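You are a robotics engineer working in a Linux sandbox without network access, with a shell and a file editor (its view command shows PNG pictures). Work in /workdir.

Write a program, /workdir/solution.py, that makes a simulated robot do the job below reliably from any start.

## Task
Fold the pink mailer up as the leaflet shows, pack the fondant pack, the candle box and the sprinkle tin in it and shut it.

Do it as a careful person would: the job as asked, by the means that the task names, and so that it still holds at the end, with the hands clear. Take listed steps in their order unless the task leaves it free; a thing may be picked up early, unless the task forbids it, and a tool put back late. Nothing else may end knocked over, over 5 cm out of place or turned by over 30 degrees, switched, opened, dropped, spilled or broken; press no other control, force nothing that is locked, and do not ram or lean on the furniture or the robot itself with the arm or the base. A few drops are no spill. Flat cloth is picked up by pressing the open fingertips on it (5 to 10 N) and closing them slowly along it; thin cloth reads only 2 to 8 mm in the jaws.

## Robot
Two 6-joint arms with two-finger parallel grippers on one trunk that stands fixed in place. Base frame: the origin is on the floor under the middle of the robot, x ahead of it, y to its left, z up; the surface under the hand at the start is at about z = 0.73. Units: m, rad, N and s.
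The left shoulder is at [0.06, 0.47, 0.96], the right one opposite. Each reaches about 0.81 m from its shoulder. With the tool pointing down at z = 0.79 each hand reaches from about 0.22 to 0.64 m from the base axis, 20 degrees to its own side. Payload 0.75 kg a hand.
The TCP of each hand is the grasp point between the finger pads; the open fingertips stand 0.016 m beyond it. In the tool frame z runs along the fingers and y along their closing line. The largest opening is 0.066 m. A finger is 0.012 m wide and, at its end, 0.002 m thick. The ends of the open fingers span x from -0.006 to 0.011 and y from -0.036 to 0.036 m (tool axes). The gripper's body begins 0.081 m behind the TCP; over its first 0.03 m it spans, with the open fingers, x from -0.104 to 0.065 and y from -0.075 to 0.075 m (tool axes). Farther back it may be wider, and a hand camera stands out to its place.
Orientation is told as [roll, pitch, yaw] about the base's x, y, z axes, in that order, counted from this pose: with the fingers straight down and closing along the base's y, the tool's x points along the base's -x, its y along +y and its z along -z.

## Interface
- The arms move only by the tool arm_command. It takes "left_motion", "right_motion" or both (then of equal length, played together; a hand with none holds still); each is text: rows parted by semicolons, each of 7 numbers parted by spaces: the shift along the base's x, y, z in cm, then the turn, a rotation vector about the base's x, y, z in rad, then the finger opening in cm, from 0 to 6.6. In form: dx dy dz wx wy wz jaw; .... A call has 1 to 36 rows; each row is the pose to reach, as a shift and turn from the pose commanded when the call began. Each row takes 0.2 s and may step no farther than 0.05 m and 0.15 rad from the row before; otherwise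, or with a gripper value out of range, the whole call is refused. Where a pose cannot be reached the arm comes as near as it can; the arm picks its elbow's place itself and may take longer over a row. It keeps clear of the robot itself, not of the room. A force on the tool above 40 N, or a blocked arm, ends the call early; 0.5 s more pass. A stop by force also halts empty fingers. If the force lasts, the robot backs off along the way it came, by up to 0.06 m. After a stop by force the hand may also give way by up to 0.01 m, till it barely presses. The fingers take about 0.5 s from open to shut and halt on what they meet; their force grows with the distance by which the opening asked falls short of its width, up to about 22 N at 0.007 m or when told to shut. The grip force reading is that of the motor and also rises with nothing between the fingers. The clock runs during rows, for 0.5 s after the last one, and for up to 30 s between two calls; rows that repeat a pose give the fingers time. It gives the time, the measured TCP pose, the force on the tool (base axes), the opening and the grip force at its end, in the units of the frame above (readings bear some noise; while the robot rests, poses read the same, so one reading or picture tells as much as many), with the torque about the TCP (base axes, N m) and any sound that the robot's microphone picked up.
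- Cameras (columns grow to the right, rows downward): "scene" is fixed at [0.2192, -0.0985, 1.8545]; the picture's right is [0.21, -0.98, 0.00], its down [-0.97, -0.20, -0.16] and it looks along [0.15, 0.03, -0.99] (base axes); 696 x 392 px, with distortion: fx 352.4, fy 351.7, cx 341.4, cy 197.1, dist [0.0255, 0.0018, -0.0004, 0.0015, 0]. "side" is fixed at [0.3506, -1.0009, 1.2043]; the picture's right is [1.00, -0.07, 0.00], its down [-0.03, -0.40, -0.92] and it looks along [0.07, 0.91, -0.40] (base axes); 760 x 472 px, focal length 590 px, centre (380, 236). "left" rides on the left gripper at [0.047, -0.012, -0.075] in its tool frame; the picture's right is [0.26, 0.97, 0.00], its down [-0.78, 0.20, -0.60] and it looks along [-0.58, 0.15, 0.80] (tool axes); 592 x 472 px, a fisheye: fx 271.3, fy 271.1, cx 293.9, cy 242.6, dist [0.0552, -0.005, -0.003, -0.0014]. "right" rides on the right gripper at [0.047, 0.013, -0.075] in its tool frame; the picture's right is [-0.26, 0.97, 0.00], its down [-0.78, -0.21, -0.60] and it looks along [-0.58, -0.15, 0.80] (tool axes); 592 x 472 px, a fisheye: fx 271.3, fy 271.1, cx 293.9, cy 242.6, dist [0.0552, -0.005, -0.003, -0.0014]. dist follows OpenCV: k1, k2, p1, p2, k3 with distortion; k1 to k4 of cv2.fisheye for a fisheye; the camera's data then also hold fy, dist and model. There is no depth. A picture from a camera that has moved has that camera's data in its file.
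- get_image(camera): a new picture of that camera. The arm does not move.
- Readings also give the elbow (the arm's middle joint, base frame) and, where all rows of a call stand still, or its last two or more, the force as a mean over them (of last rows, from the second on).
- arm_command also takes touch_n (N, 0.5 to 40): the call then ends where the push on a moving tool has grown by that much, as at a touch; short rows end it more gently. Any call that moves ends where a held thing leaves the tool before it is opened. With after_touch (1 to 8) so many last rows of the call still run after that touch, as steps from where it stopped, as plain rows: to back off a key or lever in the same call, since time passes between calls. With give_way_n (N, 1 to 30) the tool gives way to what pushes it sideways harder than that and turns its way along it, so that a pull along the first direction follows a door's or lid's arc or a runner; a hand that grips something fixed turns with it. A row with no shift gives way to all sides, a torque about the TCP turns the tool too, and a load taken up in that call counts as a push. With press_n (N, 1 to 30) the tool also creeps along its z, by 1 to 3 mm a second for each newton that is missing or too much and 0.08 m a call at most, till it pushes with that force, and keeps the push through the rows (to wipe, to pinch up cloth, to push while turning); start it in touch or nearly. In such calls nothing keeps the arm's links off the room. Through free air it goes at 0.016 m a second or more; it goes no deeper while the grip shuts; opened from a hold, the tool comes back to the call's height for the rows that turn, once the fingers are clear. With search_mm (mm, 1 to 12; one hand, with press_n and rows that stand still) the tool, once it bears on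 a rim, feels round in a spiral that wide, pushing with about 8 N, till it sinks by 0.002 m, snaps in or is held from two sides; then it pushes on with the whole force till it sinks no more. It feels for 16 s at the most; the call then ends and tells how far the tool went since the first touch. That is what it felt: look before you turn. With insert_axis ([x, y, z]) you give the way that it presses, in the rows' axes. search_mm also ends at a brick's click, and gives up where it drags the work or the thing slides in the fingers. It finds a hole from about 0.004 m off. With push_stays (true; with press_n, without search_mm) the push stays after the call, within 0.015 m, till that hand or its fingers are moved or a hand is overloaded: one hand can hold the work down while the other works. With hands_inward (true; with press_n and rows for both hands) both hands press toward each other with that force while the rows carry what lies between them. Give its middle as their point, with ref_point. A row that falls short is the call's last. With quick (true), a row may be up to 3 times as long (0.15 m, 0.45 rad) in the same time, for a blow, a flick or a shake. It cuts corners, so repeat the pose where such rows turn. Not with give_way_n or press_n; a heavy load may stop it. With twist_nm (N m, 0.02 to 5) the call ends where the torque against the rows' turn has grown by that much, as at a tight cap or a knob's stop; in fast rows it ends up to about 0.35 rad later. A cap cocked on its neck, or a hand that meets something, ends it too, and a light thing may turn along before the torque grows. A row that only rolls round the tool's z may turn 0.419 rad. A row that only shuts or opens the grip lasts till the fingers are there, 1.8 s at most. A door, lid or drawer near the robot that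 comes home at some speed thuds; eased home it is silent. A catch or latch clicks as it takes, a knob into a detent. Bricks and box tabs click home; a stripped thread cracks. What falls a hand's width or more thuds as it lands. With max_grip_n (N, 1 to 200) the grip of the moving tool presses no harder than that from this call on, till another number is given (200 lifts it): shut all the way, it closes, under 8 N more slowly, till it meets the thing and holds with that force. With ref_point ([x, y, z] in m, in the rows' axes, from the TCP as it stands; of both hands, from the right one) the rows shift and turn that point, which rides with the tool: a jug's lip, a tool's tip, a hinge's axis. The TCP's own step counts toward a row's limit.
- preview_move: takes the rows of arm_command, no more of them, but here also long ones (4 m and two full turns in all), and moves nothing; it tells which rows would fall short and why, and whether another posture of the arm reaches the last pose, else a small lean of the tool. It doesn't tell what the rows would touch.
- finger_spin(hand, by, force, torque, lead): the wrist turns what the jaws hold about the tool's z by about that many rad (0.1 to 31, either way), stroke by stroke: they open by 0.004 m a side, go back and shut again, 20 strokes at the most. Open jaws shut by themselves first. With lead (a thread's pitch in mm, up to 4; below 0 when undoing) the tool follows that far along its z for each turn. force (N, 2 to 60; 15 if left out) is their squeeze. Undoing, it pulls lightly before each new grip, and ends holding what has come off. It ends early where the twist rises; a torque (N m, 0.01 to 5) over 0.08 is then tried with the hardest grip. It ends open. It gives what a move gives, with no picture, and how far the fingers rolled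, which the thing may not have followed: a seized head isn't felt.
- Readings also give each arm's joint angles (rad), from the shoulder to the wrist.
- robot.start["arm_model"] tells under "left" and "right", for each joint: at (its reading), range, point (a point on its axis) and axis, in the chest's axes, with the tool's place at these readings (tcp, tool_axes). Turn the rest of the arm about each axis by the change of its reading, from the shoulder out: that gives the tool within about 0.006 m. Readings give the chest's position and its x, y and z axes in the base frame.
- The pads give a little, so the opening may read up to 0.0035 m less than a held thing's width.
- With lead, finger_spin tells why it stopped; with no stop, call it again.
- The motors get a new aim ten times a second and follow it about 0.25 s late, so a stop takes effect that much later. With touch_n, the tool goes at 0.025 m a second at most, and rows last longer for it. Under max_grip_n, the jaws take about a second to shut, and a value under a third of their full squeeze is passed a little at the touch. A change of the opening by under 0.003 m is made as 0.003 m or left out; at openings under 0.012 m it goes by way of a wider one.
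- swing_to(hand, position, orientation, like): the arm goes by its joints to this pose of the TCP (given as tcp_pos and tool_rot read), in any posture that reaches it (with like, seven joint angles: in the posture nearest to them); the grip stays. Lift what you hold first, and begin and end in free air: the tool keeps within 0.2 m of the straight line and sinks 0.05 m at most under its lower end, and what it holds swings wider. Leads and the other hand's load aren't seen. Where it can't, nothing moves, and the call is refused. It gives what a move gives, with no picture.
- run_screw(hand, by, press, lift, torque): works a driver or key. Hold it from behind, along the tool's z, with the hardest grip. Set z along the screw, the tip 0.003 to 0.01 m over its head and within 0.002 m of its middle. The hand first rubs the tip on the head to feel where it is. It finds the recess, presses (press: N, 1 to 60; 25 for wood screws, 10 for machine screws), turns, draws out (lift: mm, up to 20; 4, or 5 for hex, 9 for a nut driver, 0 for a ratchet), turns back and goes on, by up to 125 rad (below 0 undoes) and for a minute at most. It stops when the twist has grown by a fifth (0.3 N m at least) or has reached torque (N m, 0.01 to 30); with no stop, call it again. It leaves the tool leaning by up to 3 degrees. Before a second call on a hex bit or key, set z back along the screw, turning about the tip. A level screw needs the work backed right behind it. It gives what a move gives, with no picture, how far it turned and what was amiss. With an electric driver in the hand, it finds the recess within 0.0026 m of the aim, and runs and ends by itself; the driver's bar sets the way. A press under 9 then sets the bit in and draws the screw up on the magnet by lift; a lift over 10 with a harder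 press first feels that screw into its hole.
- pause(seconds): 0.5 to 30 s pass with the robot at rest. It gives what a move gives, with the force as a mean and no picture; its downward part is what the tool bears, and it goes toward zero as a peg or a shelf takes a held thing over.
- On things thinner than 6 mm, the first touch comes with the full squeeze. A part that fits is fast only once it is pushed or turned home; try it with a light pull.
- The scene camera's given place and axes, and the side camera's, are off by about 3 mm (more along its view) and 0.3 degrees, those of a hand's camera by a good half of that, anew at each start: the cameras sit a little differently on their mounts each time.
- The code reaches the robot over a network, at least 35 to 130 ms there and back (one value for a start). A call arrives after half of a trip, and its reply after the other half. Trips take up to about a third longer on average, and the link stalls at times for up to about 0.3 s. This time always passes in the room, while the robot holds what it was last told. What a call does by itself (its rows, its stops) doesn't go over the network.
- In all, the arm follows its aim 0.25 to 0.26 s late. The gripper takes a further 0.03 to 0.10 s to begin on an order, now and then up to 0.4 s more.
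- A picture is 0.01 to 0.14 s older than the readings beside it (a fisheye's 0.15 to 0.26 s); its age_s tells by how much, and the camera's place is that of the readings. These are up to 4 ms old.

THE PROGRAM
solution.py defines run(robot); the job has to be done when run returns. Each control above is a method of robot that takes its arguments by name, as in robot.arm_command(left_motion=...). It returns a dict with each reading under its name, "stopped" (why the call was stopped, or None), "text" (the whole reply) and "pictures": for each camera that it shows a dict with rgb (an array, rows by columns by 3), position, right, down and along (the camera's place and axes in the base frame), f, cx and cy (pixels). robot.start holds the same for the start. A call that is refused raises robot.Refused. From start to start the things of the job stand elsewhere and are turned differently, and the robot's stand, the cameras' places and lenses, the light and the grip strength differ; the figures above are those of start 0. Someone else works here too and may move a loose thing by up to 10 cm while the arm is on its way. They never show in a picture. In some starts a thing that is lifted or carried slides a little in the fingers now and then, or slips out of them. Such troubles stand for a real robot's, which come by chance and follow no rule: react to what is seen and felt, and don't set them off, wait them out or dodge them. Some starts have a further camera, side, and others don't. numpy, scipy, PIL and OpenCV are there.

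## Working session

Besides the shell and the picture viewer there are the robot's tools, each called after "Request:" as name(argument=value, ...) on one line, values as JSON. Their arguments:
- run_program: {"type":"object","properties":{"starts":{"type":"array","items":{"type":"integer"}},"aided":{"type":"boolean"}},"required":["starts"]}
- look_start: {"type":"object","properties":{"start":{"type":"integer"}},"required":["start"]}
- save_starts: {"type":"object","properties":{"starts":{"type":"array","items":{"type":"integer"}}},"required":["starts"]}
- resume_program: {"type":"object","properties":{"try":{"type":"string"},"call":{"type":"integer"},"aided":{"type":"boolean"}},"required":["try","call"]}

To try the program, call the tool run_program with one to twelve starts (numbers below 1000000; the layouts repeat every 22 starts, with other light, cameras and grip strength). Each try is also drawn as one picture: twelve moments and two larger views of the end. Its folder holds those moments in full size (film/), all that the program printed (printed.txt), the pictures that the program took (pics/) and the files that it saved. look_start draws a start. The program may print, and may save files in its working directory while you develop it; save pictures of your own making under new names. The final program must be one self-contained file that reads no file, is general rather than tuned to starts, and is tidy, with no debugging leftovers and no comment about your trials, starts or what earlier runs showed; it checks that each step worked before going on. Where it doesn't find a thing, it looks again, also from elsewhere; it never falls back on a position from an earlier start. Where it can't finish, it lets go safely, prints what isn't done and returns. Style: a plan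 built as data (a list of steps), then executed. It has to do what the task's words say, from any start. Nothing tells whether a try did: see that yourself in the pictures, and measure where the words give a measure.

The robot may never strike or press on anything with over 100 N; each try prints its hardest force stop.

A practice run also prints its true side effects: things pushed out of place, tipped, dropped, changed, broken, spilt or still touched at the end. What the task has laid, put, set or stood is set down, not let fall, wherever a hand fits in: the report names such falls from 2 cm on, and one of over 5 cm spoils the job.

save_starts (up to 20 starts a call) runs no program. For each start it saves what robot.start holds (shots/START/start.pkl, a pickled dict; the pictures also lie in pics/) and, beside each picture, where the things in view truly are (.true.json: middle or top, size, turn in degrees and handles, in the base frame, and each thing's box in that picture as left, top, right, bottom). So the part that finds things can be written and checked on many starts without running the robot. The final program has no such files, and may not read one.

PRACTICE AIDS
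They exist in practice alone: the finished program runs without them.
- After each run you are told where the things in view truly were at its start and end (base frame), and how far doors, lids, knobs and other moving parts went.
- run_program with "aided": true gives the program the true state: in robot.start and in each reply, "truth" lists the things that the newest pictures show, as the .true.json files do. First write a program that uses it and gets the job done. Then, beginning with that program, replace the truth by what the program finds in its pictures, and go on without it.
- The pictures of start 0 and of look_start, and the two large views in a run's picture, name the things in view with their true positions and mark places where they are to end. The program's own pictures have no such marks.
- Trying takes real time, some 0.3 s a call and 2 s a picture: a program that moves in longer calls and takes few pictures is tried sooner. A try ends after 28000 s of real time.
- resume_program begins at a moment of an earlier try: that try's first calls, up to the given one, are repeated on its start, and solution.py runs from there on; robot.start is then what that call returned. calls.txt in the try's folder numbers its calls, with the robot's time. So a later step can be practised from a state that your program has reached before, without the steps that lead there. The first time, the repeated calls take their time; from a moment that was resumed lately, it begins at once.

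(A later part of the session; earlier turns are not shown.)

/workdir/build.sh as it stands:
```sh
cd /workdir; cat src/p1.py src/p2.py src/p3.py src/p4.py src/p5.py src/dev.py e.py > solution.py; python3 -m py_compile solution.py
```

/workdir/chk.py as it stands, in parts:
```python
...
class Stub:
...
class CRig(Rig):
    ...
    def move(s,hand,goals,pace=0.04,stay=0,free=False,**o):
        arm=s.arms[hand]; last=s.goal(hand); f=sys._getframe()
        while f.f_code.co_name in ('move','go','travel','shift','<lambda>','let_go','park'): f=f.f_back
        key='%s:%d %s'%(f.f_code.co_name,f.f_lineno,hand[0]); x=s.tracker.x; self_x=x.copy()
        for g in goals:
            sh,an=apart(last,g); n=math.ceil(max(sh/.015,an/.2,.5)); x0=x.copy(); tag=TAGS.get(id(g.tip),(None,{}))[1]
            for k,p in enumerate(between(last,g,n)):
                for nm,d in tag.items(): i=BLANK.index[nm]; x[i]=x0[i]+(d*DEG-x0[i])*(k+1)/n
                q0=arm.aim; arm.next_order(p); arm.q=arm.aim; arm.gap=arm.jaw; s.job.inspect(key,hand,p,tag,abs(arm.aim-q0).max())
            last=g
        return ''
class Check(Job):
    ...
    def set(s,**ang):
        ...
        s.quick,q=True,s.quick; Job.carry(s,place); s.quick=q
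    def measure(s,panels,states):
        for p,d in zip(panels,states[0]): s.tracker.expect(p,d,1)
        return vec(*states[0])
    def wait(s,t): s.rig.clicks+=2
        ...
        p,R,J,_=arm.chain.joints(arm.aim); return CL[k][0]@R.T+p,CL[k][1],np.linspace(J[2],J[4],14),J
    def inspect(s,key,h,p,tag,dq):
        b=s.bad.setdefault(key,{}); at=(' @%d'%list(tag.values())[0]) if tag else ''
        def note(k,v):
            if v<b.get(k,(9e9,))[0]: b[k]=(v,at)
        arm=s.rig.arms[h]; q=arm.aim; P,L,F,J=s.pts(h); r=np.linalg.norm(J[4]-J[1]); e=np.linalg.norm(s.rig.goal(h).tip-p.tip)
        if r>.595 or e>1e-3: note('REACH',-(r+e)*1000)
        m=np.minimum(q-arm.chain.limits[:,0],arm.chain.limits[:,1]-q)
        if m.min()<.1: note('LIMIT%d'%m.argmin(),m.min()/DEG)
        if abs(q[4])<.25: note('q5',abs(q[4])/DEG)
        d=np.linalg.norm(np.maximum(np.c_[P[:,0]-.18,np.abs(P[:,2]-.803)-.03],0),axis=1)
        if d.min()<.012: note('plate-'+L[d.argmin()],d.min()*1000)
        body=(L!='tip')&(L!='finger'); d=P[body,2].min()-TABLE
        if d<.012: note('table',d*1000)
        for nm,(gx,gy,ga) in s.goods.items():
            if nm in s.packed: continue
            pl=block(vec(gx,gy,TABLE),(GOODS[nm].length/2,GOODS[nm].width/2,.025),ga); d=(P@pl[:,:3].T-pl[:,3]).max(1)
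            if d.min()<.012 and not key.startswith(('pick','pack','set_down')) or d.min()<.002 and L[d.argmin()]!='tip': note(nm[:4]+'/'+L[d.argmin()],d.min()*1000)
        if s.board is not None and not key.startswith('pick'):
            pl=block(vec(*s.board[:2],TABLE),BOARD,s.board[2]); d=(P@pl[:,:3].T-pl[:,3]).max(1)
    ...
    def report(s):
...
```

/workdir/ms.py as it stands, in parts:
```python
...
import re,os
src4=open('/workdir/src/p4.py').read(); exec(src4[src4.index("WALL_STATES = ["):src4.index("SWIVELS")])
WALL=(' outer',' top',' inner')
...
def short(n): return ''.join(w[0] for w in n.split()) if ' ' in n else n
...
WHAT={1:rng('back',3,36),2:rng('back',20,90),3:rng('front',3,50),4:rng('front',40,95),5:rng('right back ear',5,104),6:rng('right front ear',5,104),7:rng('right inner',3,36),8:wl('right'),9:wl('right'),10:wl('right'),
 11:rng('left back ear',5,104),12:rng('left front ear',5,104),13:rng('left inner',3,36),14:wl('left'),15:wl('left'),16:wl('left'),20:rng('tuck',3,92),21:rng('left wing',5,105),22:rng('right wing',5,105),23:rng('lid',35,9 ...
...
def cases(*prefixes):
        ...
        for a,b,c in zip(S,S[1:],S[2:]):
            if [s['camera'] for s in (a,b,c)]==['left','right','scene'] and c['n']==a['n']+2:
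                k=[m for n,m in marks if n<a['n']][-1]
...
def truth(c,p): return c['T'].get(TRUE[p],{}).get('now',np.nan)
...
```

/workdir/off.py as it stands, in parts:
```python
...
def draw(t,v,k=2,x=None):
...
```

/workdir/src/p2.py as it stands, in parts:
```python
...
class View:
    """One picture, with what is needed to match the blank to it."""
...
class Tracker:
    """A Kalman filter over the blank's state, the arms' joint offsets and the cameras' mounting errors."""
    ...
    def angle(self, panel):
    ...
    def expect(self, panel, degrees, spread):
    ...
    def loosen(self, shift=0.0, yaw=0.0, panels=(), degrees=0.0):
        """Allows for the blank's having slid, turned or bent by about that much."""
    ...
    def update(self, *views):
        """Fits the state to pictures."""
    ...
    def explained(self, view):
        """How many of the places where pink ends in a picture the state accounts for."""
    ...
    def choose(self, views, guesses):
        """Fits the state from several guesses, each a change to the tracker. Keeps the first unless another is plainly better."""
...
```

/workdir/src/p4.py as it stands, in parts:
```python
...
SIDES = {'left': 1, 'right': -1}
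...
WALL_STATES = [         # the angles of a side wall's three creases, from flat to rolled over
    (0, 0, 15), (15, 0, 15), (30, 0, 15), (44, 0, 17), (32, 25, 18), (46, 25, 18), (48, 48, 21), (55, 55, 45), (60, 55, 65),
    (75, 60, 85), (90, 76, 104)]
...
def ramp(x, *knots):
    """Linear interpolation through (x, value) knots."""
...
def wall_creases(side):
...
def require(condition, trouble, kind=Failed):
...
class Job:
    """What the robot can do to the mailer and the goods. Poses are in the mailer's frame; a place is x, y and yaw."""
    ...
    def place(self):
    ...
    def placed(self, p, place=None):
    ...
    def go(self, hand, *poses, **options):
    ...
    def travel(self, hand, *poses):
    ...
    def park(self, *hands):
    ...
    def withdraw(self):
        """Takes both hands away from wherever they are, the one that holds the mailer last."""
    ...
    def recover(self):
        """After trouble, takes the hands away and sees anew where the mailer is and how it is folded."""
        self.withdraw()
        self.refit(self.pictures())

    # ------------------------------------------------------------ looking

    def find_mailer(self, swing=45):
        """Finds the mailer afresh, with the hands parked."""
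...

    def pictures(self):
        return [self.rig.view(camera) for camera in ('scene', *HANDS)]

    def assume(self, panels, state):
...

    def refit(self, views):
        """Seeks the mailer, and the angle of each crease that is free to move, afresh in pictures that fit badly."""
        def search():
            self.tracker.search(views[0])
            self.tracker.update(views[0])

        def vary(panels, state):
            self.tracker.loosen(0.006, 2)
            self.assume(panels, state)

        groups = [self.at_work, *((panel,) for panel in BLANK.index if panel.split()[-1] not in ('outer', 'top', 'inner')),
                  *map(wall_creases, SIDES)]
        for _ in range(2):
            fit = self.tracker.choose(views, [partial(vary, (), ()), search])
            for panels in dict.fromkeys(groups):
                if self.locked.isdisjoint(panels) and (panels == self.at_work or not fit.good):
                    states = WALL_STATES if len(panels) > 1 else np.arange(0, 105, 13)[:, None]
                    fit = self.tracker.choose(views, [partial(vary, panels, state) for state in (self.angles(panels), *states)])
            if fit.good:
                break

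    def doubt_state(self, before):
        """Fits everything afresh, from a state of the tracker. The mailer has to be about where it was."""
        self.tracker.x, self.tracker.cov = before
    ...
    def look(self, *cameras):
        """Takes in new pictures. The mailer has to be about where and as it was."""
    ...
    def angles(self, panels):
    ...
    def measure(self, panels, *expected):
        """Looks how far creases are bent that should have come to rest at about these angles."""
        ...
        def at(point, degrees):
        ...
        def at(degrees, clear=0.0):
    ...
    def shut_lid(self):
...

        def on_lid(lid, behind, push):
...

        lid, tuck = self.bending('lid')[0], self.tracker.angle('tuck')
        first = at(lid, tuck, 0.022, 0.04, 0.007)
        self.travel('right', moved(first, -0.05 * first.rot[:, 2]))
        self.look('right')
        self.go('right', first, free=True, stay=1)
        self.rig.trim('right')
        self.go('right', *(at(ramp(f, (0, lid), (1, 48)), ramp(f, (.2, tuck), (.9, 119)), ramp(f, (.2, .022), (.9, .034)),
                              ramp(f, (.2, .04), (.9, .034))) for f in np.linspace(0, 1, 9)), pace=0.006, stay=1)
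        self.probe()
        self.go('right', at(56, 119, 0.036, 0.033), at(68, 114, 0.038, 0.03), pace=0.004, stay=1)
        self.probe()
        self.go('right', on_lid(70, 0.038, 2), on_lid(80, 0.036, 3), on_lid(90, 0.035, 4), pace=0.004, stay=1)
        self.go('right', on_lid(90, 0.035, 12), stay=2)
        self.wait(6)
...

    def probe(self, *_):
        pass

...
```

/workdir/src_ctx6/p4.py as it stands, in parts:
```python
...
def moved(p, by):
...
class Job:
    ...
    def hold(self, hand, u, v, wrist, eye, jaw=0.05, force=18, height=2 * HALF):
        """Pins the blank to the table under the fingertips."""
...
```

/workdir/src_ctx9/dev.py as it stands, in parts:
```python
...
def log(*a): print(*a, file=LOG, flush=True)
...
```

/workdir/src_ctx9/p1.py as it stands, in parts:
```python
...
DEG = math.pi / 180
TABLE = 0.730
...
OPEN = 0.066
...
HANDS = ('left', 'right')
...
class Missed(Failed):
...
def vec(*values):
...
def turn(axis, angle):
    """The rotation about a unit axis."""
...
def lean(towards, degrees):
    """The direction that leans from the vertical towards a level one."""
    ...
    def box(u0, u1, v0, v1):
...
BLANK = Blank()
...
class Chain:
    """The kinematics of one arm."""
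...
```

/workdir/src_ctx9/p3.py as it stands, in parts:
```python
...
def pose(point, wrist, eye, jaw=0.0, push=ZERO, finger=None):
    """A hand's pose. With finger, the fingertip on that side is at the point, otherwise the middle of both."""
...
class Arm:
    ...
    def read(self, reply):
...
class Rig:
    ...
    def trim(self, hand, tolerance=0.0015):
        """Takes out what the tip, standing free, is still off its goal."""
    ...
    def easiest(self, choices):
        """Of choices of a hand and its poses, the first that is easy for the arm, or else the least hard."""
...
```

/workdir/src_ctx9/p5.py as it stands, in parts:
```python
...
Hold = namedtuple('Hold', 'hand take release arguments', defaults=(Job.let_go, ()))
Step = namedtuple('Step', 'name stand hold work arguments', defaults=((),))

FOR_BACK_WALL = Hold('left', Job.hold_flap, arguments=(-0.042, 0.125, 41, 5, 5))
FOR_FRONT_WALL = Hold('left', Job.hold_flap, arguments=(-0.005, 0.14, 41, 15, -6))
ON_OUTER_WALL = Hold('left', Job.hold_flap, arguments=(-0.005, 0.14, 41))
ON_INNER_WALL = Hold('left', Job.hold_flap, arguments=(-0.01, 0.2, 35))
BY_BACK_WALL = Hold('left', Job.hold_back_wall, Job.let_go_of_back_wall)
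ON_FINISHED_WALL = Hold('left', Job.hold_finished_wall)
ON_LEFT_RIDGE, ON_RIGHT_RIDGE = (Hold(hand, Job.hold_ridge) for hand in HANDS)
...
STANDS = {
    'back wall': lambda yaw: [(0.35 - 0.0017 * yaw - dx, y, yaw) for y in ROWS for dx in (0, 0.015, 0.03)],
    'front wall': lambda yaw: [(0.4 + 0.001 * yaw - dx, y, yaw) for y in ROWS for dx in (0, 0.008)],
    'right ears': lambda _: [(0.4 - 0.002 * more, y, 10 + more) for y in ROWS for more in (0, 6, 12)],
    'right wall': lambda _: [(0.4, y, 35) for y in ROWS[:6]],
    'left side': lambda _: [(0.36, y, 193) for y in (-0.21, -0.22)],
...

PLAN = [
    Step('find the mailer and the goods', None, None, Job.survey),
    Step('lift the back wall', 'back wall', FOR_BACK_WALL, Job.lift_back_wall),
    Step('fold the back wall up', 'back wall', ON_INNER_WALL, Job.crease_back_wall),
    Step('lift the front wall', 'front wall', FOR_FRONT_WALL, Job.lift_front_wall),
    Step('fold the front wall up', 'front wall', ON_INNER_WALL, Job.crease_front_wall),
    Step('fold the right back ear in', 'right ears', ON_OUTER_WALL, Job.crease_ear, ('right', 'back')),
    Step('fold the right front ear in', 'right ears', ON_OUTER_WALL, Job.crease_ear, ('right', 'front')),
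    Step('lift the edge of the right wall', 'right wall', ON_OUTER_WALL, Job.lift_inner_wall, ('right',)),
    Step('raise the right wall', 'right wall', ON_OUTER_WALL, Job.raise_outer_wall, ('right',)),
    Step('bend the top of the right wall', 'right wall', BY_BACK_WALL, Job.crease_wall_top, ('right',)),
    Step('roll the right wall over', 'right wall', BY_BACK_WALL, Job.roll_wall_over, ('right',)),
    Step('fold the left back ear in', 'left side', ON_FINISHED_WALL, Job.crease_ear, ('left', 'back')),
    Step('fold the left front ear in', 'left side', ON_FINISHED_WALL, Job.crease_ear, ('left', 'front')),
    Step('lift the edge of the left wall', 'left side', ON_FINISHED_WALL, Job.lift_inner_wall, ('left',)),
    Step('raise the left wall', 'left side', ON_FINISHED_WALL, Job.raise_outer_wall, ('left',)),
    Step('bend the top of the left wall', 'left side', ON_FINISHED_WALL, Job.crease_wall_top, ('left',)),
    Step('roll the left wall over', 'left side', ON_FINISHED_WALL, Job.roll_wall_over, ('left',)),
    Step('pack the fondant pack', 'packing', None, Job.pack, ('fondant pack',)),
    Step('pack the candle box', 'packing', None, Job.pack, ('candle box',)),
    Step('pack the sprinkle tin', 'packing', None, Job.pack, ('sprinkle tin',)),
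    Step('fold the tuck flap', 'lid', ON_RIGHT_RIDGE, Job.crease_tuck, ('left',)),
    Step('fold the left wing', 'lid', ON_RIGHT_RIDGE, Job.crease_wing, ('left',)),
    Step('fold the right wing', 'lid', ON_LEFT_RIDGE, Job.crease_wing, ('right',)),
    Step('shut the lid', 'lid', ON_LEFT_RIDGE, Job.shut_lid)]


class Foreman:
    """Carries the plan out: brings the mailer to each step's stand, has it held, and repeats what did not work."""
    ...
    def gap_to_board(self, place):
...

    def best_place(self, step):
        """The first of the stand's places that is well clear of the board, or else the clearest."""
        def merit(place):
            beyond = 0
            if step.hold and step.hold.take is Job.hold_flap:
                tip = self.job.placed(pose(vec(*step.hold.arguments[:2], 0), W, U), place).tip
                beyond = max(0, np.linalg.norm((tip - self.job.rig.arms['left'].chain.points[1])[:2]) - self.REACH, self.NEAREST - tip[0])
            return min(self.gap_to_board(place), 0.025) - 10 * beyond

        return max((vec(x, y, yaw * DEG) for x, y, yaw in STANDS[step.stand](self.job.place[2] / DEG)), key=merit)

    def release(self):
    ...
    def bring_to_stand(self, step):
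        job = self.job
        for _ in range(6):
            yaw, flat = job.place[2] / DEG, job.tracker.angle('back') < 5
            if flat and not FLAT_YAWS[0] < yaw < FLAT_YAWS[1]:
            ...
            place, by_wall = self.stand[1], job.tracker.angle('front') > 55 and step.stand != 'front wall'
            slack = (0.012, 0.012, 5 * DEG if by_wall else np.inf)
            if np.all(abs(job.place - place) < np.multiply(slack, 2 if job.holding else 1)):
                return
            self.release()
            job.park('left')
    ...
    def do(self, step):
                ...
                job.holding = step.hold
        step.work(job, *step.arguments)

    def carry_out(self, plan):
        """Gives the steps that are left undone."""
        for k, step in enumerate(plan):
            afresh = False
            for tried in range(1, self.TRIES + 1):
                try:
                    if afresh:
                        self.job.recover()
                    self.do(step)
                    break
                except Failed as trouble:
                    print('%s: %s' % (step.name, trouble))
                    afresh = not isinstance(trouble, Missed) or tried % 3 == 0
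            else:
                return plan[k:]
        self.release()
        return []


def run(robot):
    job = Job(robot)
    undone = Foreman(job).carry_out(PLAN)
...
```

```bash
cd /workdir && python3 - <<'E'
p='src/p4.py'; s=open(p).read()
def rep(a,b,n=1):
    global s
    assert s.count(a)==n,(a,s.count(a)); s=s.replace(a,b)
rep('''        self.withdraw()
        self.refit(self.pictures())
''','''        self.withdraw()
        fit = self.refit(self.pictures())
        if fit.hits < max(fit.misses, 40):
            self.find_mailer(180)
''')
rep('''            if fit.good:
                break

    def doubt_state''','''            if fit.good:
                break
        return fit

    def doubt_state''')
open(p,'w').write(s)

p='src/p5.py'; s=open(p).read()
rep("Step = namedtuple('Step', 'name stand hold work arguments', defaults=((),))",
"""Step = namedtuple('Step', 'name stand hold work arguments result', defaults=((), None))
Bent = namedtuple('Bent', 'creases least')      # a step's result: these creases are bent by at least so much, together""")
a=s.index("PLAN = ["); b=s.index("class Foreman")
s=s[:a]+'''PLAN = [
    Step('find the mailer and the goods', None, None, Job.survey),
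    Step('lift the back wall', 'back wall', FOR_BACK_WALL, Job.lift_back_wall, (), Bent(['back'], 17)),
    Step('fold the back wall up', 'back wall', ON_INNER_WALL, Job.crease_back_wall, (), Bent(['back'], 66)),
    Step('lift the front wall', 'front wall', FOR_FRONT_WALL, Job.lift_front_wall, (), Bent(['front'], 30)),
    Step('fold the front wall up', 'front wall', ON_INNER_WALL, Job.crease_front_wall, (), Bent(['front'], 75)),
    Step('fold the right back ear in', 'right ears', ON_OUTER_WALL, Job.crease_ear, ('right', 'back'), Bent(['right back ear'], 80)),
    Step('fold the right front ear in', 'right ears', ON_OUTER_WALL, Job.crease_ear, ('right', 'front'), Bent(['right front ear'], 80)),
    Step('lift the right edge', 'right wall', ON_OUTER_WALL, Job.lift_inner_wall, ('right',), Bent(['right inner'], 8)),
    Step('raise the right wall', 'right wall', ON_OUTER_WALL, Job.raise_outer_wall, ('right',), Bent(['right outer'], 33)),
    Step('bend its top', 'right wall', BY_BACK_WALL, Job.crease_wall_top, ('right',), Bent(['right top', 'right inner'], 52)),
    Step('roll the right wall over', 'right wall', BY_BACK_WALL, Job.roll_wall_over, ('right',)),
    Step('fold the left back ear in', 'left side', ON_FINISHED_WALL, Job.crease_ear, ('left', 'back'), Bent(['left back ear'], 80)),
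    Step('fold the left front ear in', 'left side', ON_FINISHED_WALL, Job.crease_ear, ('left', 'front'), Bent(['left front ear'], 80)),
    Step('lift the left edge', 'left side', ON_FINISHED_WALL, Job.lift_inner_wall, ('left',), Bent(['left inner'], 8)),
    Step('raise the left wall', 'left side', ON_FINISHED_WALL, Job.raise_outer_wall, ('left',), Bent(['left outer'], 33)),
    Step('bend its top', 'left side', ON_FINISHED_WALL, Job.crease_wall_top, ('left',), Bent(['left top', 'left inner'], 52)),
    Step('roll the left wall over', 'left side', ON_FINISHED_WALL, Job.roll_wall_over, ('left',)),
    Step('pack the fondant pack', 'packing', None, Job.pack, ('fondant pack',)),
    Step('pack the candle box', 'packing', None, Job.pack, ('candle box',)),
    Step('pack the sprinkle tin', 'packing', None, Job.pack, ('sprinkle tin',)),
    Step('fold the tuck flap', 'lid', ON_RIGHT_RIDGE, Job.crease_tuck, ('left',), Bent(['tuck'], 62)),
    Step('fold the left wing', 'lid', ON_RIGHT_RIDGE, Job.crease_wing, ('left',), Bent(['left wing'], 84)),
    Step('fold the right wing', 'lid', ON_LEFT_RIDGE, Job.crease_wing, ('right',), Bent(['right wing'], 84)),
    Step('shut the lid', 'lid', ON_LEFT_RIDGE, Job.shut_lid, (), Bent(['lid'], 86))]


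'''+s[b:]
rep('''    def best_place(self, step):
        """The first of the stand's places that is well clear of the board, or else the clearest."""
        def merit(place):
            beyond = 0
            if step.hold and step.hold.take is Job.hold_flap:
                tip = self.job.placed(pose(vec(*step.hold.arguments[:2], 0), W, U), place).tip
                beyond = max(0, np.linalg.norm((tip - self.job.rig.arms['left'].chain.points[1])[:2]) - self.REACH, self.NEAREST - tip[0])
            return min(self.gap_to_board(place), 0.025) - 10 * beyond

        return max((vec(x, y, yaw * DEG) for x, y, yaw in STANDS[step.stand](self.job.place[2] / DEG)), key=merit)
''','''    def overreach(self, step, place):
        """How far a step's hold on a flap lies outside the left hand's easy reach, with the mailer at a place."""
        if not step.hold or step.hold.take is not Job.hold_flap:
            return 0
        tip = self.job.placed(pose(vec(*step.hold.arguments[:2], 0), W, U), place).tip
        return max(0, np.linalg.norm((tip - self.job.rig.arms['left'].chain.points[1])[:2]) - self.REACH, self.NEAREST - tip[0])

    def best_place(self, step):
        """The first of the stand's places that is well clear of the board, or else the clearest."""
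        places = (vec(x, y, yaw * DEG) for x, y, yaw in STANDS[step.stand](self.job.place[2] / DEG))
        return max(places, key=lambda place: min(self.gap_to_board(place), 0.025) - 10 * self.overreach(step, place))
''')
rep("        for _ in range(6):\n            yaw, flat","        for tried in range(7):\n            yaw, flat")
rep('''            slack = (0.012, 0.012, 5 * DEG if by_wall else np.inf)
            if np.all(abs(job.place - place) < np.multiply(slack, 2 if job.holding else 1)):
                return
''','''            slack = vec(0.012, 0.012, 5 * DEG if by_wall else np.inf) * (2 if job.holding or tried > 3 else 1)
            in_reach = job.holding or tried > 3 or self.overreach(step, job.place) < self.overreach(step, place) + 0.004
            if np.all(abs(job.place - place) < slack) and in_reach or job.tracker.angle('tuck') > 40:
                return
''')
rep('''        step.work(job, *step.arguments)
''','''        step.work(job, *step.arguments)
        require(not step.result or self.shortfall(step) <= 0, 'the card is not bent far enough', Missed)

    def shortfall(self, step):
        return step.result.least - self.job.angles(step.result.creases).sum()
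''')
a=s.index("    def carry_out"); b=s.index("def run(robot)")
s=s[:a]+'''    def carry_out(self, plan):
        """Gives the steps that are left undone. After trouble, it first repeats a step at that stand whose result is lost."""
        waiting, tries, afresh = list(range(len(plan))), [0] * len(plan), False
        while waiting and tries[waiting[0]] < self.TRIES:
            step = plan[waiting[0]]
            tries[waiting[0]] += 1
            try:
                if afresh:
                    self.job.recover()
                if not (afresh and step.result and self.shortfall(step) < -4):
                    self.do(step)
                waiting, afresh = waiting[1:], False
            except Failed as trouble:
                print('%s: %s' % (step.name, trouble))
                afresh = not isinstance(trouble, Missed) or tries[waiting[0]] % 3 == 0
                waiting = [k for k, earlier in enumerate(plan[:waiting[0]])
                           if earlier.stand == step.stand and earlier.result and self.shortfall(earlier) > 4] + waiting
        return [plan[k] for k in waiting]


'''+s[b:]
open(p,'w').write(s)
E
cat off.py | head -20
cat > t7.py <<'E'
"""offline test of Job.measure / refit on recorded view triples: t7.py RUN [calls]"""
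import ms,sys,time,types
from chk import *
for c in ms.cases(sys.argv[1]):
    if len(sys.argv)>2 and str(c['n']) not in sys.argv[2:]: continue
    j=Job(Stub()); j.tracker.x,j.tracker.cov=c['raw'][0]['x'].copy(),c['raw'][0]['cov'].copy()
    def gv(s):
        a=s['arm'] and types.SimpleNamespace(chain=Chain(c['model'][s['camera']],vec(0,0,.96)),**s['arm']); p=dict(s['picture']); p['rgb']=cv2.imdecode(p['rgb'],1); return View(s['camera'],p,a)
    V_=[gv(s) for s in c['raw']]; V_=[V_[2],V_[0],V_[1]]; j.pictures=lambda:V_
    panels=tuple(ms.WHAT[c['step']][0]); j.at_work=panels
    for side,k in (('right',10),('left',16)):
        if c['step']>k: j.locked.update((*wall_creases(side),side+' front ear',side+' back ear','front','back'))
    t=time.process_time(); f=j.refit(V_); m=c['T'].get('pink mailer'); x=j.tracker.x
    print(c['run'],c['n'],c['step'],'%d/%d'%f,'%.0fs'%(time.process_time()-t),m and np.r_[(x[:2]-m['centre'][:2])*1000,(x[3]/DEG-m['yaw']+90)%360-180].round(),
          *('%s %.0f/%.0f'%(ms.short(p),j.tracker.angle(p),ms.truth(c,p)) for p in BLANK.index if p in panels or p not in j.locked and abs(j.tracker.angle(p)-ms.truth(c,p))>7))
E
OMP_NUM_THREADS=1 python3 t7.py 054
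```

```text
"""offline helpers"""
import pickle,json,glob,time,sys,types
exec(open('/workdir/src/p1.py').read()); exec(open('/workdir/src/p2.py').read())
np.set_printoptions(precision=1,suppress=True,linewidth=200)
def armof(o,h,model):
    a=types.SimpleNamespace(chain=Chain(model[h],vec(0,0,.96)),tcp=np.array(o[h+'_tcp_pos']),rot=Rotation.from_euler('xyz',o[h+'_tool_rot']).as_matrix()@DOWN)
    a.q=a.chain.inverse(a.tcp,a.rot,np.array(o[h+'_joint angles'])[Chain.JOINTS],1e-3,2); return a
def draw(t,v,k=2,x=None):
    px,n,j=t.outline(v,t.x if x is None else x); im=(255*(v.rgb[:,:,::-1]/255.)**.75).astype(np.uint8); im[v.hidden>0]//=2
    im=cv2.resize(im,None,fx=k,fy=k,interpolation=cv2.INTER_CUBIC)
    for p in px: cv2.circle(im,tuple(np.round((p+.5)*k-.5).astype(int)),1,(0,255,0),-1)
    return cv2.rotate(im,cv2.ROTATE_180) if v.chain else im
054_start6 510 21 331/50 6s [ 3. -2. -0.] lw 68/93
054_start6 527 22 333/83 14s [ 3. -2. -0.] rw 29/28
054_start6 547 23 218/31 4s [ 4. -3. -0.] lid 2/2 rw 90/28
054_start6 550 23 216/32 4s [ 4. -3. -0.] lid 2/2 rw 90/28
054_start6 590 23 225/45 4s [-3. -0. -1.] lid 0/4 rw 90/28
054_start6 593 23 221/49 4s [-2. -0. -1.] lid 0/4 rw 90/28
054_start6 632 23 185/79 27s [ 3. -2. -1.] lid 5/30 rw 89/9
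054_start6 635 23 200/74 27s [-6.  1. -0.] lid 1/30 rw 89/9
054_start6 658 23 234/85 40s [ 1. -0. -0.] lid 44/61
```

```bash
cd /workdir && cat > t8.py <<'E'
import ms,sys,time,types,off
from chk import *
run,n,panel=sys.argv[1],int(sys.argv[2]),sys.argv[3]
c=[c for c in ms.cases(run) if c['n']==n][0]
def gv(s):
    a=s['arm'] and types.SimpleNamespace(chain=Chain(c['model'][s['camera']],vec(0,0,.96)),**s['arm']); p=dict(s['picture']); p['rgb']=cv2.imdecode(p['rgb'],1); return View(s['camera'],p,a)
V_=[gv(s) for s in c['raw']]; rows=[]
for loose in (0,1):
  o=[]
  for st in np.arange(0,105,13):
    t=Tracker(); t.x,t.cov=c['raw'][0]['x'].copy(),c['raw'][0]['cov'].copy()
    if loose: t.loosen(.006,2)
    t.expect(panel,st,5); f=t.update(*V_); e=[t.explained(v) for v in V_]; o.append('%.0f:%d-%d=%d'%(t.angle(panel),sum(e),f.misses,sum(e)-f.misses))
    if not loose and st in map(int,sys.argv[4:]):
        ims=[off.draw(t,v,1) for v in V_]; ims[2]=cv2.resize(off.draw(t,V_[2],3)[600:1072,800:1392],(592,472)); rows.append(np.hstack(ims))
  print(*o)
print({p:(round(t.angle(p)),ms.truth(c,p)) for p in ('lid','tuck','left wing','right wing','back')})
cv2.imwrite('v/a.png',cv2.resize(np.vstack(rows),None,fx=.8,fy=.8,interpolation=cv2.INTER_AREA))
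E
OMP_NUM_THREADS=1 python3 t8.py 054 510 'left wing' 65 91
```

```text
13:299-139=160 14:299-143=156 29:299-122=177 38:300-113=187 55:304-68=236 68:329-47=282 79:341-45=296 90:337-43=294 105:320-53=267
13:299-141=158 14:298-142=156 29:298-123=175 39:300-106=194 55:303-69=234 68:329-48=281 79:344-44=300 90:332-43=289 105:321-54=267
{'lid': (-1, nan), 'tuck': (80, nan), 'left wing': (105, 93.0), 'right wing': (1, 0.0), 'back': (88, nan)}
```

View /workdir/v/a.png

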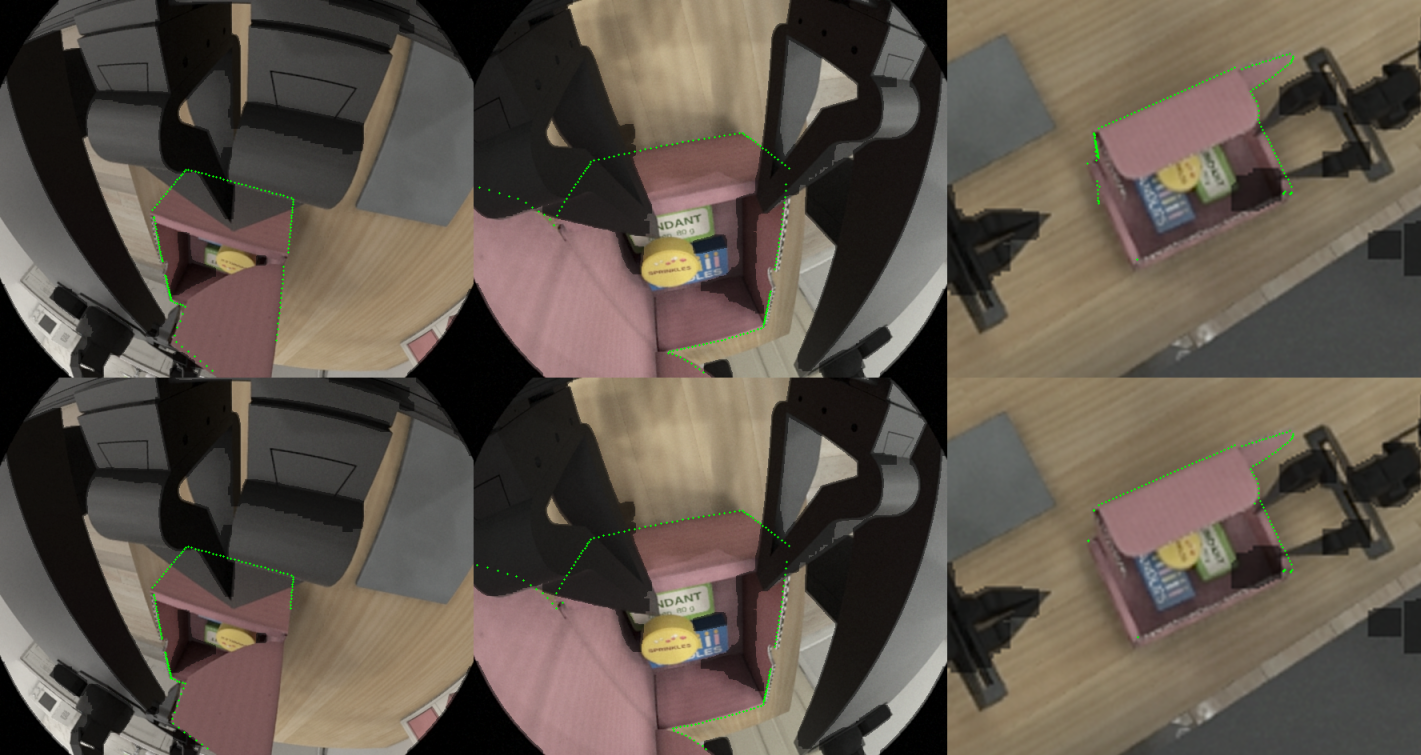

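```bash
cd /workdir && OMP_NUM_THREADS=1 python3 t8.py 054 635 'lid' 0 26
```

```text
2:124-79=45 14:119-73=46 26:128-123=5 39:127-83=44 51:116-115=1 65:117-127=-10 78:114-145=-31 93:126-80=46 104:124-70=54
4:116-92=24 13:118-76=42 25:125-91=34 39:128-86=42 51:116-113=3 65:116-131=-15 78:114-144=-30 92:125-80=45 104:124-71=53
{'lid': (104, 30.3), 'tuck': (84, 84.9), 'left wing': (91, 93.0), 'right wing': (89, 9.2), 'back': (91, nan)}
```

View /workdir/v/a.png

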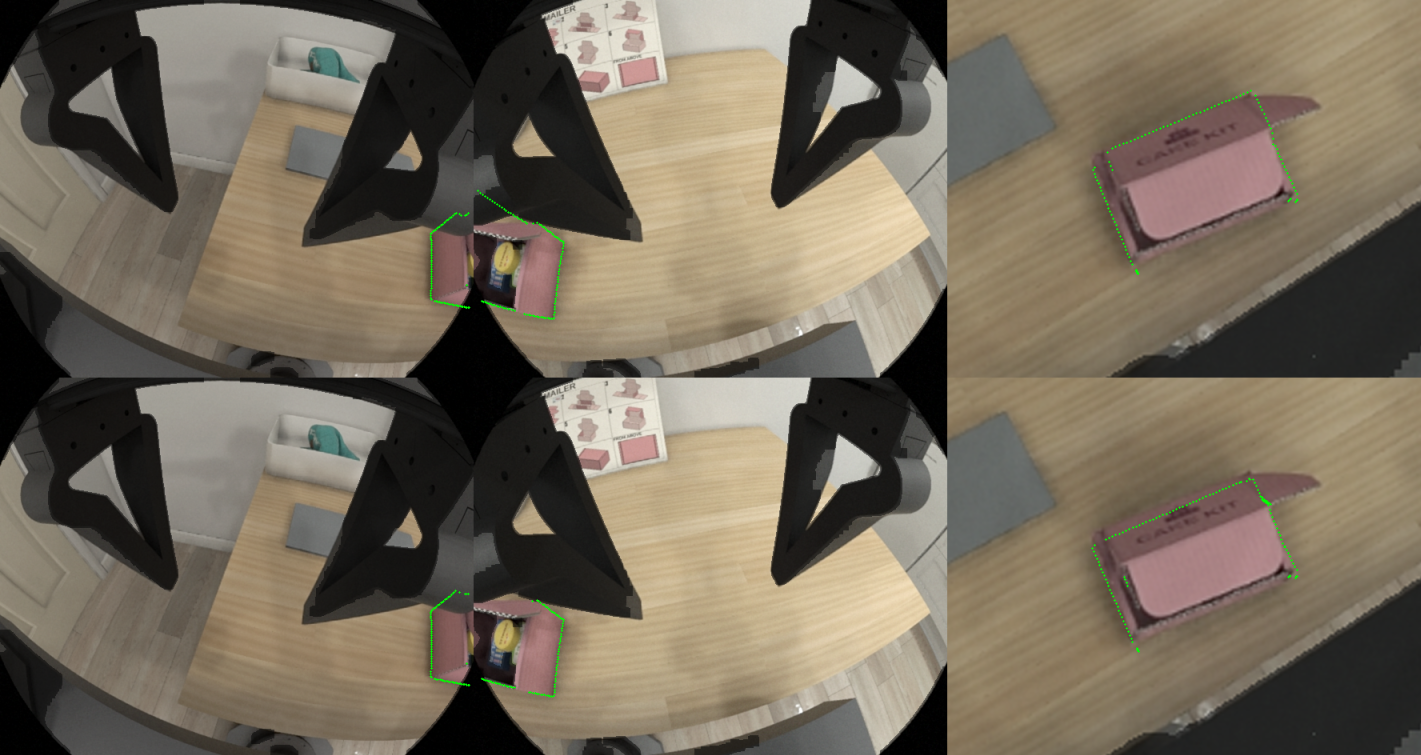

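```bash
cd /workdir && python3 - <<'E'
p='src/p4.py'; s=open(p).read()
def rep(a,b,n=1):
    global s
    assert s.count(a)==n,(a,s.count(a)); s=s.replace(a,b)
rep('''        self.withdraw()
        fit = self.refit(self.pictures())
        if fit.hits < max(fit.misses, 40):
            self.find_mailer(180)
''','''        self.withdraw()
        before = self.tracker.x.copy(), self.tracker.cov.copy()
        self.find_mailer()
        before[0][[0, 1, 3]] = self.place
        self.tracker.x, self.tracker.cov = before
        self.tracker.loosen(0.01, 3)
        for hand in HANDS:
            sides = (turn(W, azimuth * DEG) @ V * SIDES[hand] for azimuth in (0, 15, -15))
            self.rig.travel(*self.rig.easiest((hand, pose(vec(*self.place[:2], TABLE + 0.17) + 0.28 * out, lean(out, 78), W, OPEN))
                                              for out in sides))
        self.refit(self.pictures())
        self.park(*HANDS)
''')
a=s.index("    def refit(self, views):"); b=s.index("    def doubt_state")
s=s[:a]+'''    def refit(self, views):
        """Seeks the mailer, and the angle of each crease that is free to move, afresh."""
        def vary(panels=(), state=()):
            tracker.x[BLANK.size:], tracker.cov = errors, cov.copy()
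            tracker.loosen(0.006, 2, set(BLANK.index) - self.locked, 3)
            self.assume(panels, state)

        def search():
            vary()
            tracker.search(views[0])

        tracker = self.tracker
        errors, cov = tracker.x[BLANK.size:].copy(), tracker.cov.copy()
        single = [(panel,) for panel in BLANK.index if panel.split()[-1] not in ('outer', 'top', 'inner')]
        for _ in range(2):
            fit = tracker.choose(views, [vary, search])
            for panels in filter(self.locked.isdisjoint, dict.fromkeys([self.at_work, *single, *map(wall_creases, SIDES)])):
                states = WALL_STATES if len(panels) > 1 else np.arange(0, 105, 13)[:, None]
                fit = tracker.choose(views, [vary, *(partial(vary, panels, state) for state in states)])
            if fit.good:
                break

'''+s[b:]
open(p,'w').write(s)
E
sed -i "s/t=time.process_time(); f=j.refit(V_);/t=time.process_time(); j.refit(V_); t_=j.tracker.x,j.tracker.cov; f=j.tracker.update(*V_); j.tracker.x,j.tracker.cov=t_;/" t7.py
(OMP_NUM_THREADS=1 python3 t7.py 054 510 527 547 590 632 658 > o1.txt &  OMP_NUM_THREADS=1 timeout 550 python3 t7.py 052_start3 > o2.txt; wait; cat o1.txt o2.txt)
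```

```text
054_start6 510 21 280/43 19s [ 3. -2. -1.] lw 80/93
054_start6 527 22 327/80 20s [ 4. -2. -0.] rw 29/28
054_start6 547 23 279/32 15s [ 4. -3. -0.] lid 1/2
054_start6 590 23 249/63 29s [-3. -0. -0.] lid -2/4 tuck 80/73
054_start6 632 23 198/80 29s [ 5. -2. -1.] lid 7/30 rw 89/9
054_start6 658 23 244/26 20s [ 1.  0. -0.] lid 60/61
```

```bash
cd /workdir && sed -i "s/if \[s\['camera'\] for s in (a,b,c)\]==\['left','right','scene'\] and c\['n'\]==a\['n'\]+2:/if d.split('\/')[-1]>'057' and [s['camera'] for s in (a,b,c)]==['scene','left','right']: a,b,c=b,c,a\n            if [s['camera'] for s in (a,b,c)]==['left','right','scene'] and abs(c['n']-a['n'])<=2:/" ms.py && python3 -c "
import ms
for r in ('052_start3','052_start6'): print([(c['n'],c['step']) for c in ms.cases(r)])"
```

```text
[(58, 1), (75, 2), (114, 3), (133, 3), (150, 4), (162, 4), (174, 4), (199, 4), (211, 4), (223, 4), (248, 4)]
[(45, 1), (62, 2), (101, 3), (120, 3), (137, 4), (165, 5), (177, 6), (215, 7), (227, 8), (253, 9), (296, 11), (308, 11), (320, 12), (340, 13), (352, 14), (367, 15), (499, 20), (510, 21), (522, 21), (534, 21), (559, 21), (571, 21), (583, 21)]
```

```bash
cd /workdir && (OMP_NUM_THREADS=1 timeout 500 python3 -u t7.py 052_start6 45 62 137 177 227 > o1.txt &  OMP_NUM_THREADS=1 timeout 500 python3 -u t7.py 052_start6 253 308 340 367 499 > o2.txt; wait; cat o1.txt o2.txt)
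```

```text
052_start6 45 1 649/74 62s [ 3. -0. -0.] back 22/22
052_start6 62 2 579/53 59s [ 3.  0. -0.] back 78/78
052_start6 137 4 580/32 63s [ 2. -1. -1.] front 85/85
052_start6 177 6 763/43 66s [ 2. -2. -1.] lt -9/0 li 10/0 rfe 102/95
052_start6 227 8 730/52 66s [ 2. -2. -0.] lt -12/0 li 12/0 ro 43/42 rt 6/1 ri 15/21
052_start6 253 9 456/52 61s [ 3. -3. -0.] rfe 104/88 ro 45/47 rt 44/42 ri 21/26
052_start6 308 11 350/59 39s [ 3. -4.  0.] lbe 67/94 lt -8/0 li 8/0
052_start6 340 13 324/43 39s [ 3. -3. -0.] li 16/14
052_start6 367 15 272/48 37s [ 3. -4. -1.] lo 50/50 lt 56/51 li 11/16
052_start6 499 20 429/31 21s [ 2. -2. -0.] tuck 80/nan
```

```bash
cd /workdir && python3 - <<'E'
p='src/p4.py'; s=open(p).read()
def rep(a,b,n=1):
    global s
    assert s.count(a)==n,(a,s.count(a)); s=s.replace(a,b)
rep('''        single = [(panel,) for panel in BLANK.index if panel.split()[-1] not in ('outer', 'top', 'inner')]
''','''        groups = dict.fromkeys([self.at_work, ('back',), ('lid',), ('tuck',), ('front',), ('left wing',), ('right wing',)])
''')
rep("filter(self.locked.isdisjoint, dict.fromkeys([self.at_work, *single, *map(wall_creases, SIDES)]))","filter(self.locked.isdisjoint, groups)")
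rep("tracker.loosen(0.006, 2, set(BLANK.index) - self.locked, 3)","tracker.loosen(0.006, 2, set(sum(groups, ())) - self.locked, 3)")
rep('''        for hand in HANDS:
            sides = (turn(W, azimuth * DEG) @ V * SIDES[hand] for azimuth in (0, 15, -15))
            self.rig.travel(*self.rig.easiest((hand, pose(vec(*self.place[:2], TABLE + 0.17) + 0.28 * out, lean(out, 78), W, OPEN))
                                              for out in sides))
        self.refit(self.pictures())
        self.park(*HANDS)
''','''        self.surround()
        self.refit(self.pictures())
        self.park(*HANDS)
''')
rep('''    def pictures(self):''','''    def surround(self):
        """Brings each hand to where it sees the whole mailer from its side."""
        for hand in HANDS:
            sides = (turn(W, azimuth * DEG) @ V * SIDES[hand] for azimuth in (0, 15, -15))
            self.rig.travel(*self.rig.easiest(
                (hand, pose(vec(*self.place[:2], TABLE + 0.17) + 0.28 * out, lean(out, 78), W, OPEN)) for out in sides))

    def pictures(self):''')
rep('''        first = at(lid, tuck, 0.022, 0.04, 0.007)
        self.travel('right', moved(first, -0.05 * first.rot[:, 2]))
        self.look('right')
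        self.go('right', first, free=True, stay=1)
        self.rig.trim('right')
        self.go('right', *(at(ramp(f, (0, lid), (1, 48)), ramp(f, (.2, tuck), (.9, 119)), ramp(f, (.2, .022), (.9, .034)),
                              ramp(f, (.2, .04), (.9, .034))) for f in np.linspace(0, 1, 9)), pace=0.006, stay=1)
        self.probe()
        self.go('right', at(56, 119, 0.036, 0.033), at(68, 114, 0.038, 0.03), pace=0.004, stay=1)
        self.probe()
        self.go('right', on_lid(70, 0.038, 2), on_lid(80, 0.036, 3), on_lid(90, 0.035, 4), pace=0.004, stay=1)
''','''        first = at(lid, tuck, 0.022, 0.04, 0.007) if lid < 70 else moved(on_lid(lid, 0.038, 0), 0.01 * W)
        self.travel('right', moved(first, -0.05 * first.rot[:, 2]))
        self.look('right')
        self.go('right', first, free=True, stay=1)
        self.rig.trim('right')
        if lid < 70:
            self.go('right', *(at(ramp(f, (0, lid), (1, 48)), ramp(f, (.2, tuck), (.9, 119)), ramp(f, (.2, .022), (.9, .034)),
                                  ramp(f, (.2, .04), (.9, .034))) for f in np.linspace(0, 1, 9)), pace=0.006, stay=1)
            self.probe()
            self.go('right', at(56, 119, 0.036, 0.033), at(68, 114, 0.038, 0.03), pace=0.004, stay=1)
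            self.probe()
        self.go('right', *(on_lid(max(lid, d), 0.037, push) for d, push in ((70, 2), (80, 3), (90, 4))), pace=0.004, stay=1)
''')
rep('''    def probe(self, *_):''','''    def inspect(self):
        """Looks at the lid with nothing touching the box."""
        self.surround()
        self.measure(['lid'], 90)

    def probe(self, *_):''')
open(p,'w').write(s)
p='src/p5.py'; s=open(p).read()
rep("Bent(['lid'], 86))]","Bent(['lid'], 86)),\n    Step('see that it stays shut', 'lid', None, Job.inspect, (), Bent(['lid'], 86))]")
rep("Bent(['right inner'], 8)","Bent(wall_creases('right'), 8)")
rep("Bent(['left inner'], 8)","Bent(wall_creases('left'), 8)")
rep("self.shortfall(earlier) > 4]","self.shortfall(earlier) > 0]")
open(p,'w').write(s)
E
sed -i 's/def inspect(s,key,h,p,tag,dq)/def examine(s,key,h,p,tag,dq)/; s/s.job.inspect(key/s.job.examine(key/' chk.py
python3 - <<'E'
s=open('/workdir/chk.py').read()
s=s.replace('''    def measure(s,panels,states):
        for p,d in zip(panels,states[0]): s.tracker.expect(p,d,1)
        return vec(*states[0])''','''    def measure(s,panels,*state):
        for p,d in zip(panels,state): s.tracker.expect(p,d,1)
        if os.environ.get('S'): s.surround()
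        return vec(*state)''')
open('/workdir/chk.py','w').write(s)
E
OMP_NUM_THREADS=1 python3 c3.py q 6 16 2>&1 | cut -c1-220
```

```text
# 6 [ 0.34 -0.31  1.  ] ['cand', 'fond', 'spri']
 > back wall [ 348. -270.    1.] gap 36
 > front wall [ 393. -295.    1.] gap 21
   press_on:263 l LIMIT1 4
   release:92 l LIMIT1 4
 > right ears [ 400. -270.   10.] gap 32
 > right wall [ 400. -270.   35.] gap 48
 > left side [ 360. -210.  193.] gap 56
   crease_ear:478 r table 8 @152
   crease_ear:481 r table 8 @152
 > packing [ 335. -110.  280.] gap 35
 > lid [ 335. -175.  353.] gap 60
# 16 [ 0.35 -0.34 -6.  ] ['cand', 'fond', 'spri']
 > back wall [ 330. -320.   -6.] gap 19
   press_on:262 l LIMIT1 5
   press_on:263 l LIMIT1 3
   release:92 l LIMIT1 3
 > front wall [ 386. -290.   -6.] gap 3
   press_on:262 l LIMIT1 5
   press_on:263 l LIMIT1 3
   release:92 l LIMIT1 3
   press_on:263 l spri/eye 10
 > right ears [ 376. -315.   22.] gap 16
   release:92 l spri/eye 10
   press_on:263 l LIMIT1 5
   crease_ear:476 r LIMIT1 5
 > right wall [ 400. -280.   35.] gap 28
   release:92 l LIMIT1 5
   hold_back_wall:290 l LIMIT1 5
   hold_back_wall:291 l LIMIT1 5
 > left side [ 360. -210.  193.] gap 54
   let_go_of_back_wall:297 l LIMIT1 5
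   let_go_of_back_wall:298 l LIMIT1 5
   crease_ear:478 r table 8 @152
   crease_ear:481 r table 8 @152
 > packing [ 315. -145.  280.] gap 24
   set_down:648 l LIMIT1 3
   set_down:649 l LIMIT1 2
   set_down:651 l LIMIT1 2
   set_down:653 l LIMIT1 4
 > lid [ 335. -185.  353.] gap 32
```

```bash
cd /workdir && cat > c6.py <<'E'
from chk import *
for pl in ((.33,-.32,-6),(.4,-.27,10),(.4,-.27,35),(.36,-.21,193),(.335,-.11,280),(.335,-.175,353),(.27,-.35,0),(.44,-.1,0)):
    j=Check(*pl,back=80,front=85); j.quick=True
    try:
        j.surround(); print(pl,[ (a.aim/DEG).round() for a in j.rig.arms.values()]); j.park(*HANDS)
    except Failed as e: print(pl,e)
    j.report()
E
OMP_NUM_THREADS=1 python3 c6.py
cat > e.py <<'E'
STATE = None
def script(j):
    j.boss.most = 7
    log('undone', [s.name for s in j.boss.carry_out(PLAN)]); j.withdraw(); j.truth(('side', 'scene'))
E
cp e.py e_full.py; bash build.sh
```

```text
(0.33, -0.32, -6) [array([ 48.,  34., 108., 124.,  52.,  32.]), array([-52.,  38.,  99.,  41., 112.,  27.])]
(0.4, -0.27, 10) [array([ 36.,  36., 103., 111.,  58.,  39.]), array([-41.,  39.,  96.,  51., 108.,  34.])]
(0.4, -0.27, 35) [array([ 36.,  36., 103., 111.,  58.,  39.]), array([-41.,  39.,  96.,  51., 108.,  34.])]
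(0.36, -0.21, 193) [array([ 32.,  28., 120., 112.,  63.,  30.]), array([-38.,  31., 114.,  52., 100.,  28.])]
(0.335, -0.11, 280) [array([ 18.,  22., 134., 102.,  72.,  24.]), array([-26.,  24., 131.,  62.,  90.,  23.])]
(0.335, -0.175, 353) [array([ 29.,  25., 128., 111.,  66.,  26.]), array([-36.,  27., 123.,  53.,  96.,  24.])]
(0.27, -0.35, 0) [array([  57.,   32.,  111.,  -44.,  -49., -155.]), array([-61.,  37., 101.,  32., 114.,  21.])]
(0.44, -0.1, 0) [array([ 12.,  32., 111.,  92.,  74.,  37.]), array([-18.,  33., 109.,  69.,  91.,  36.])]
```

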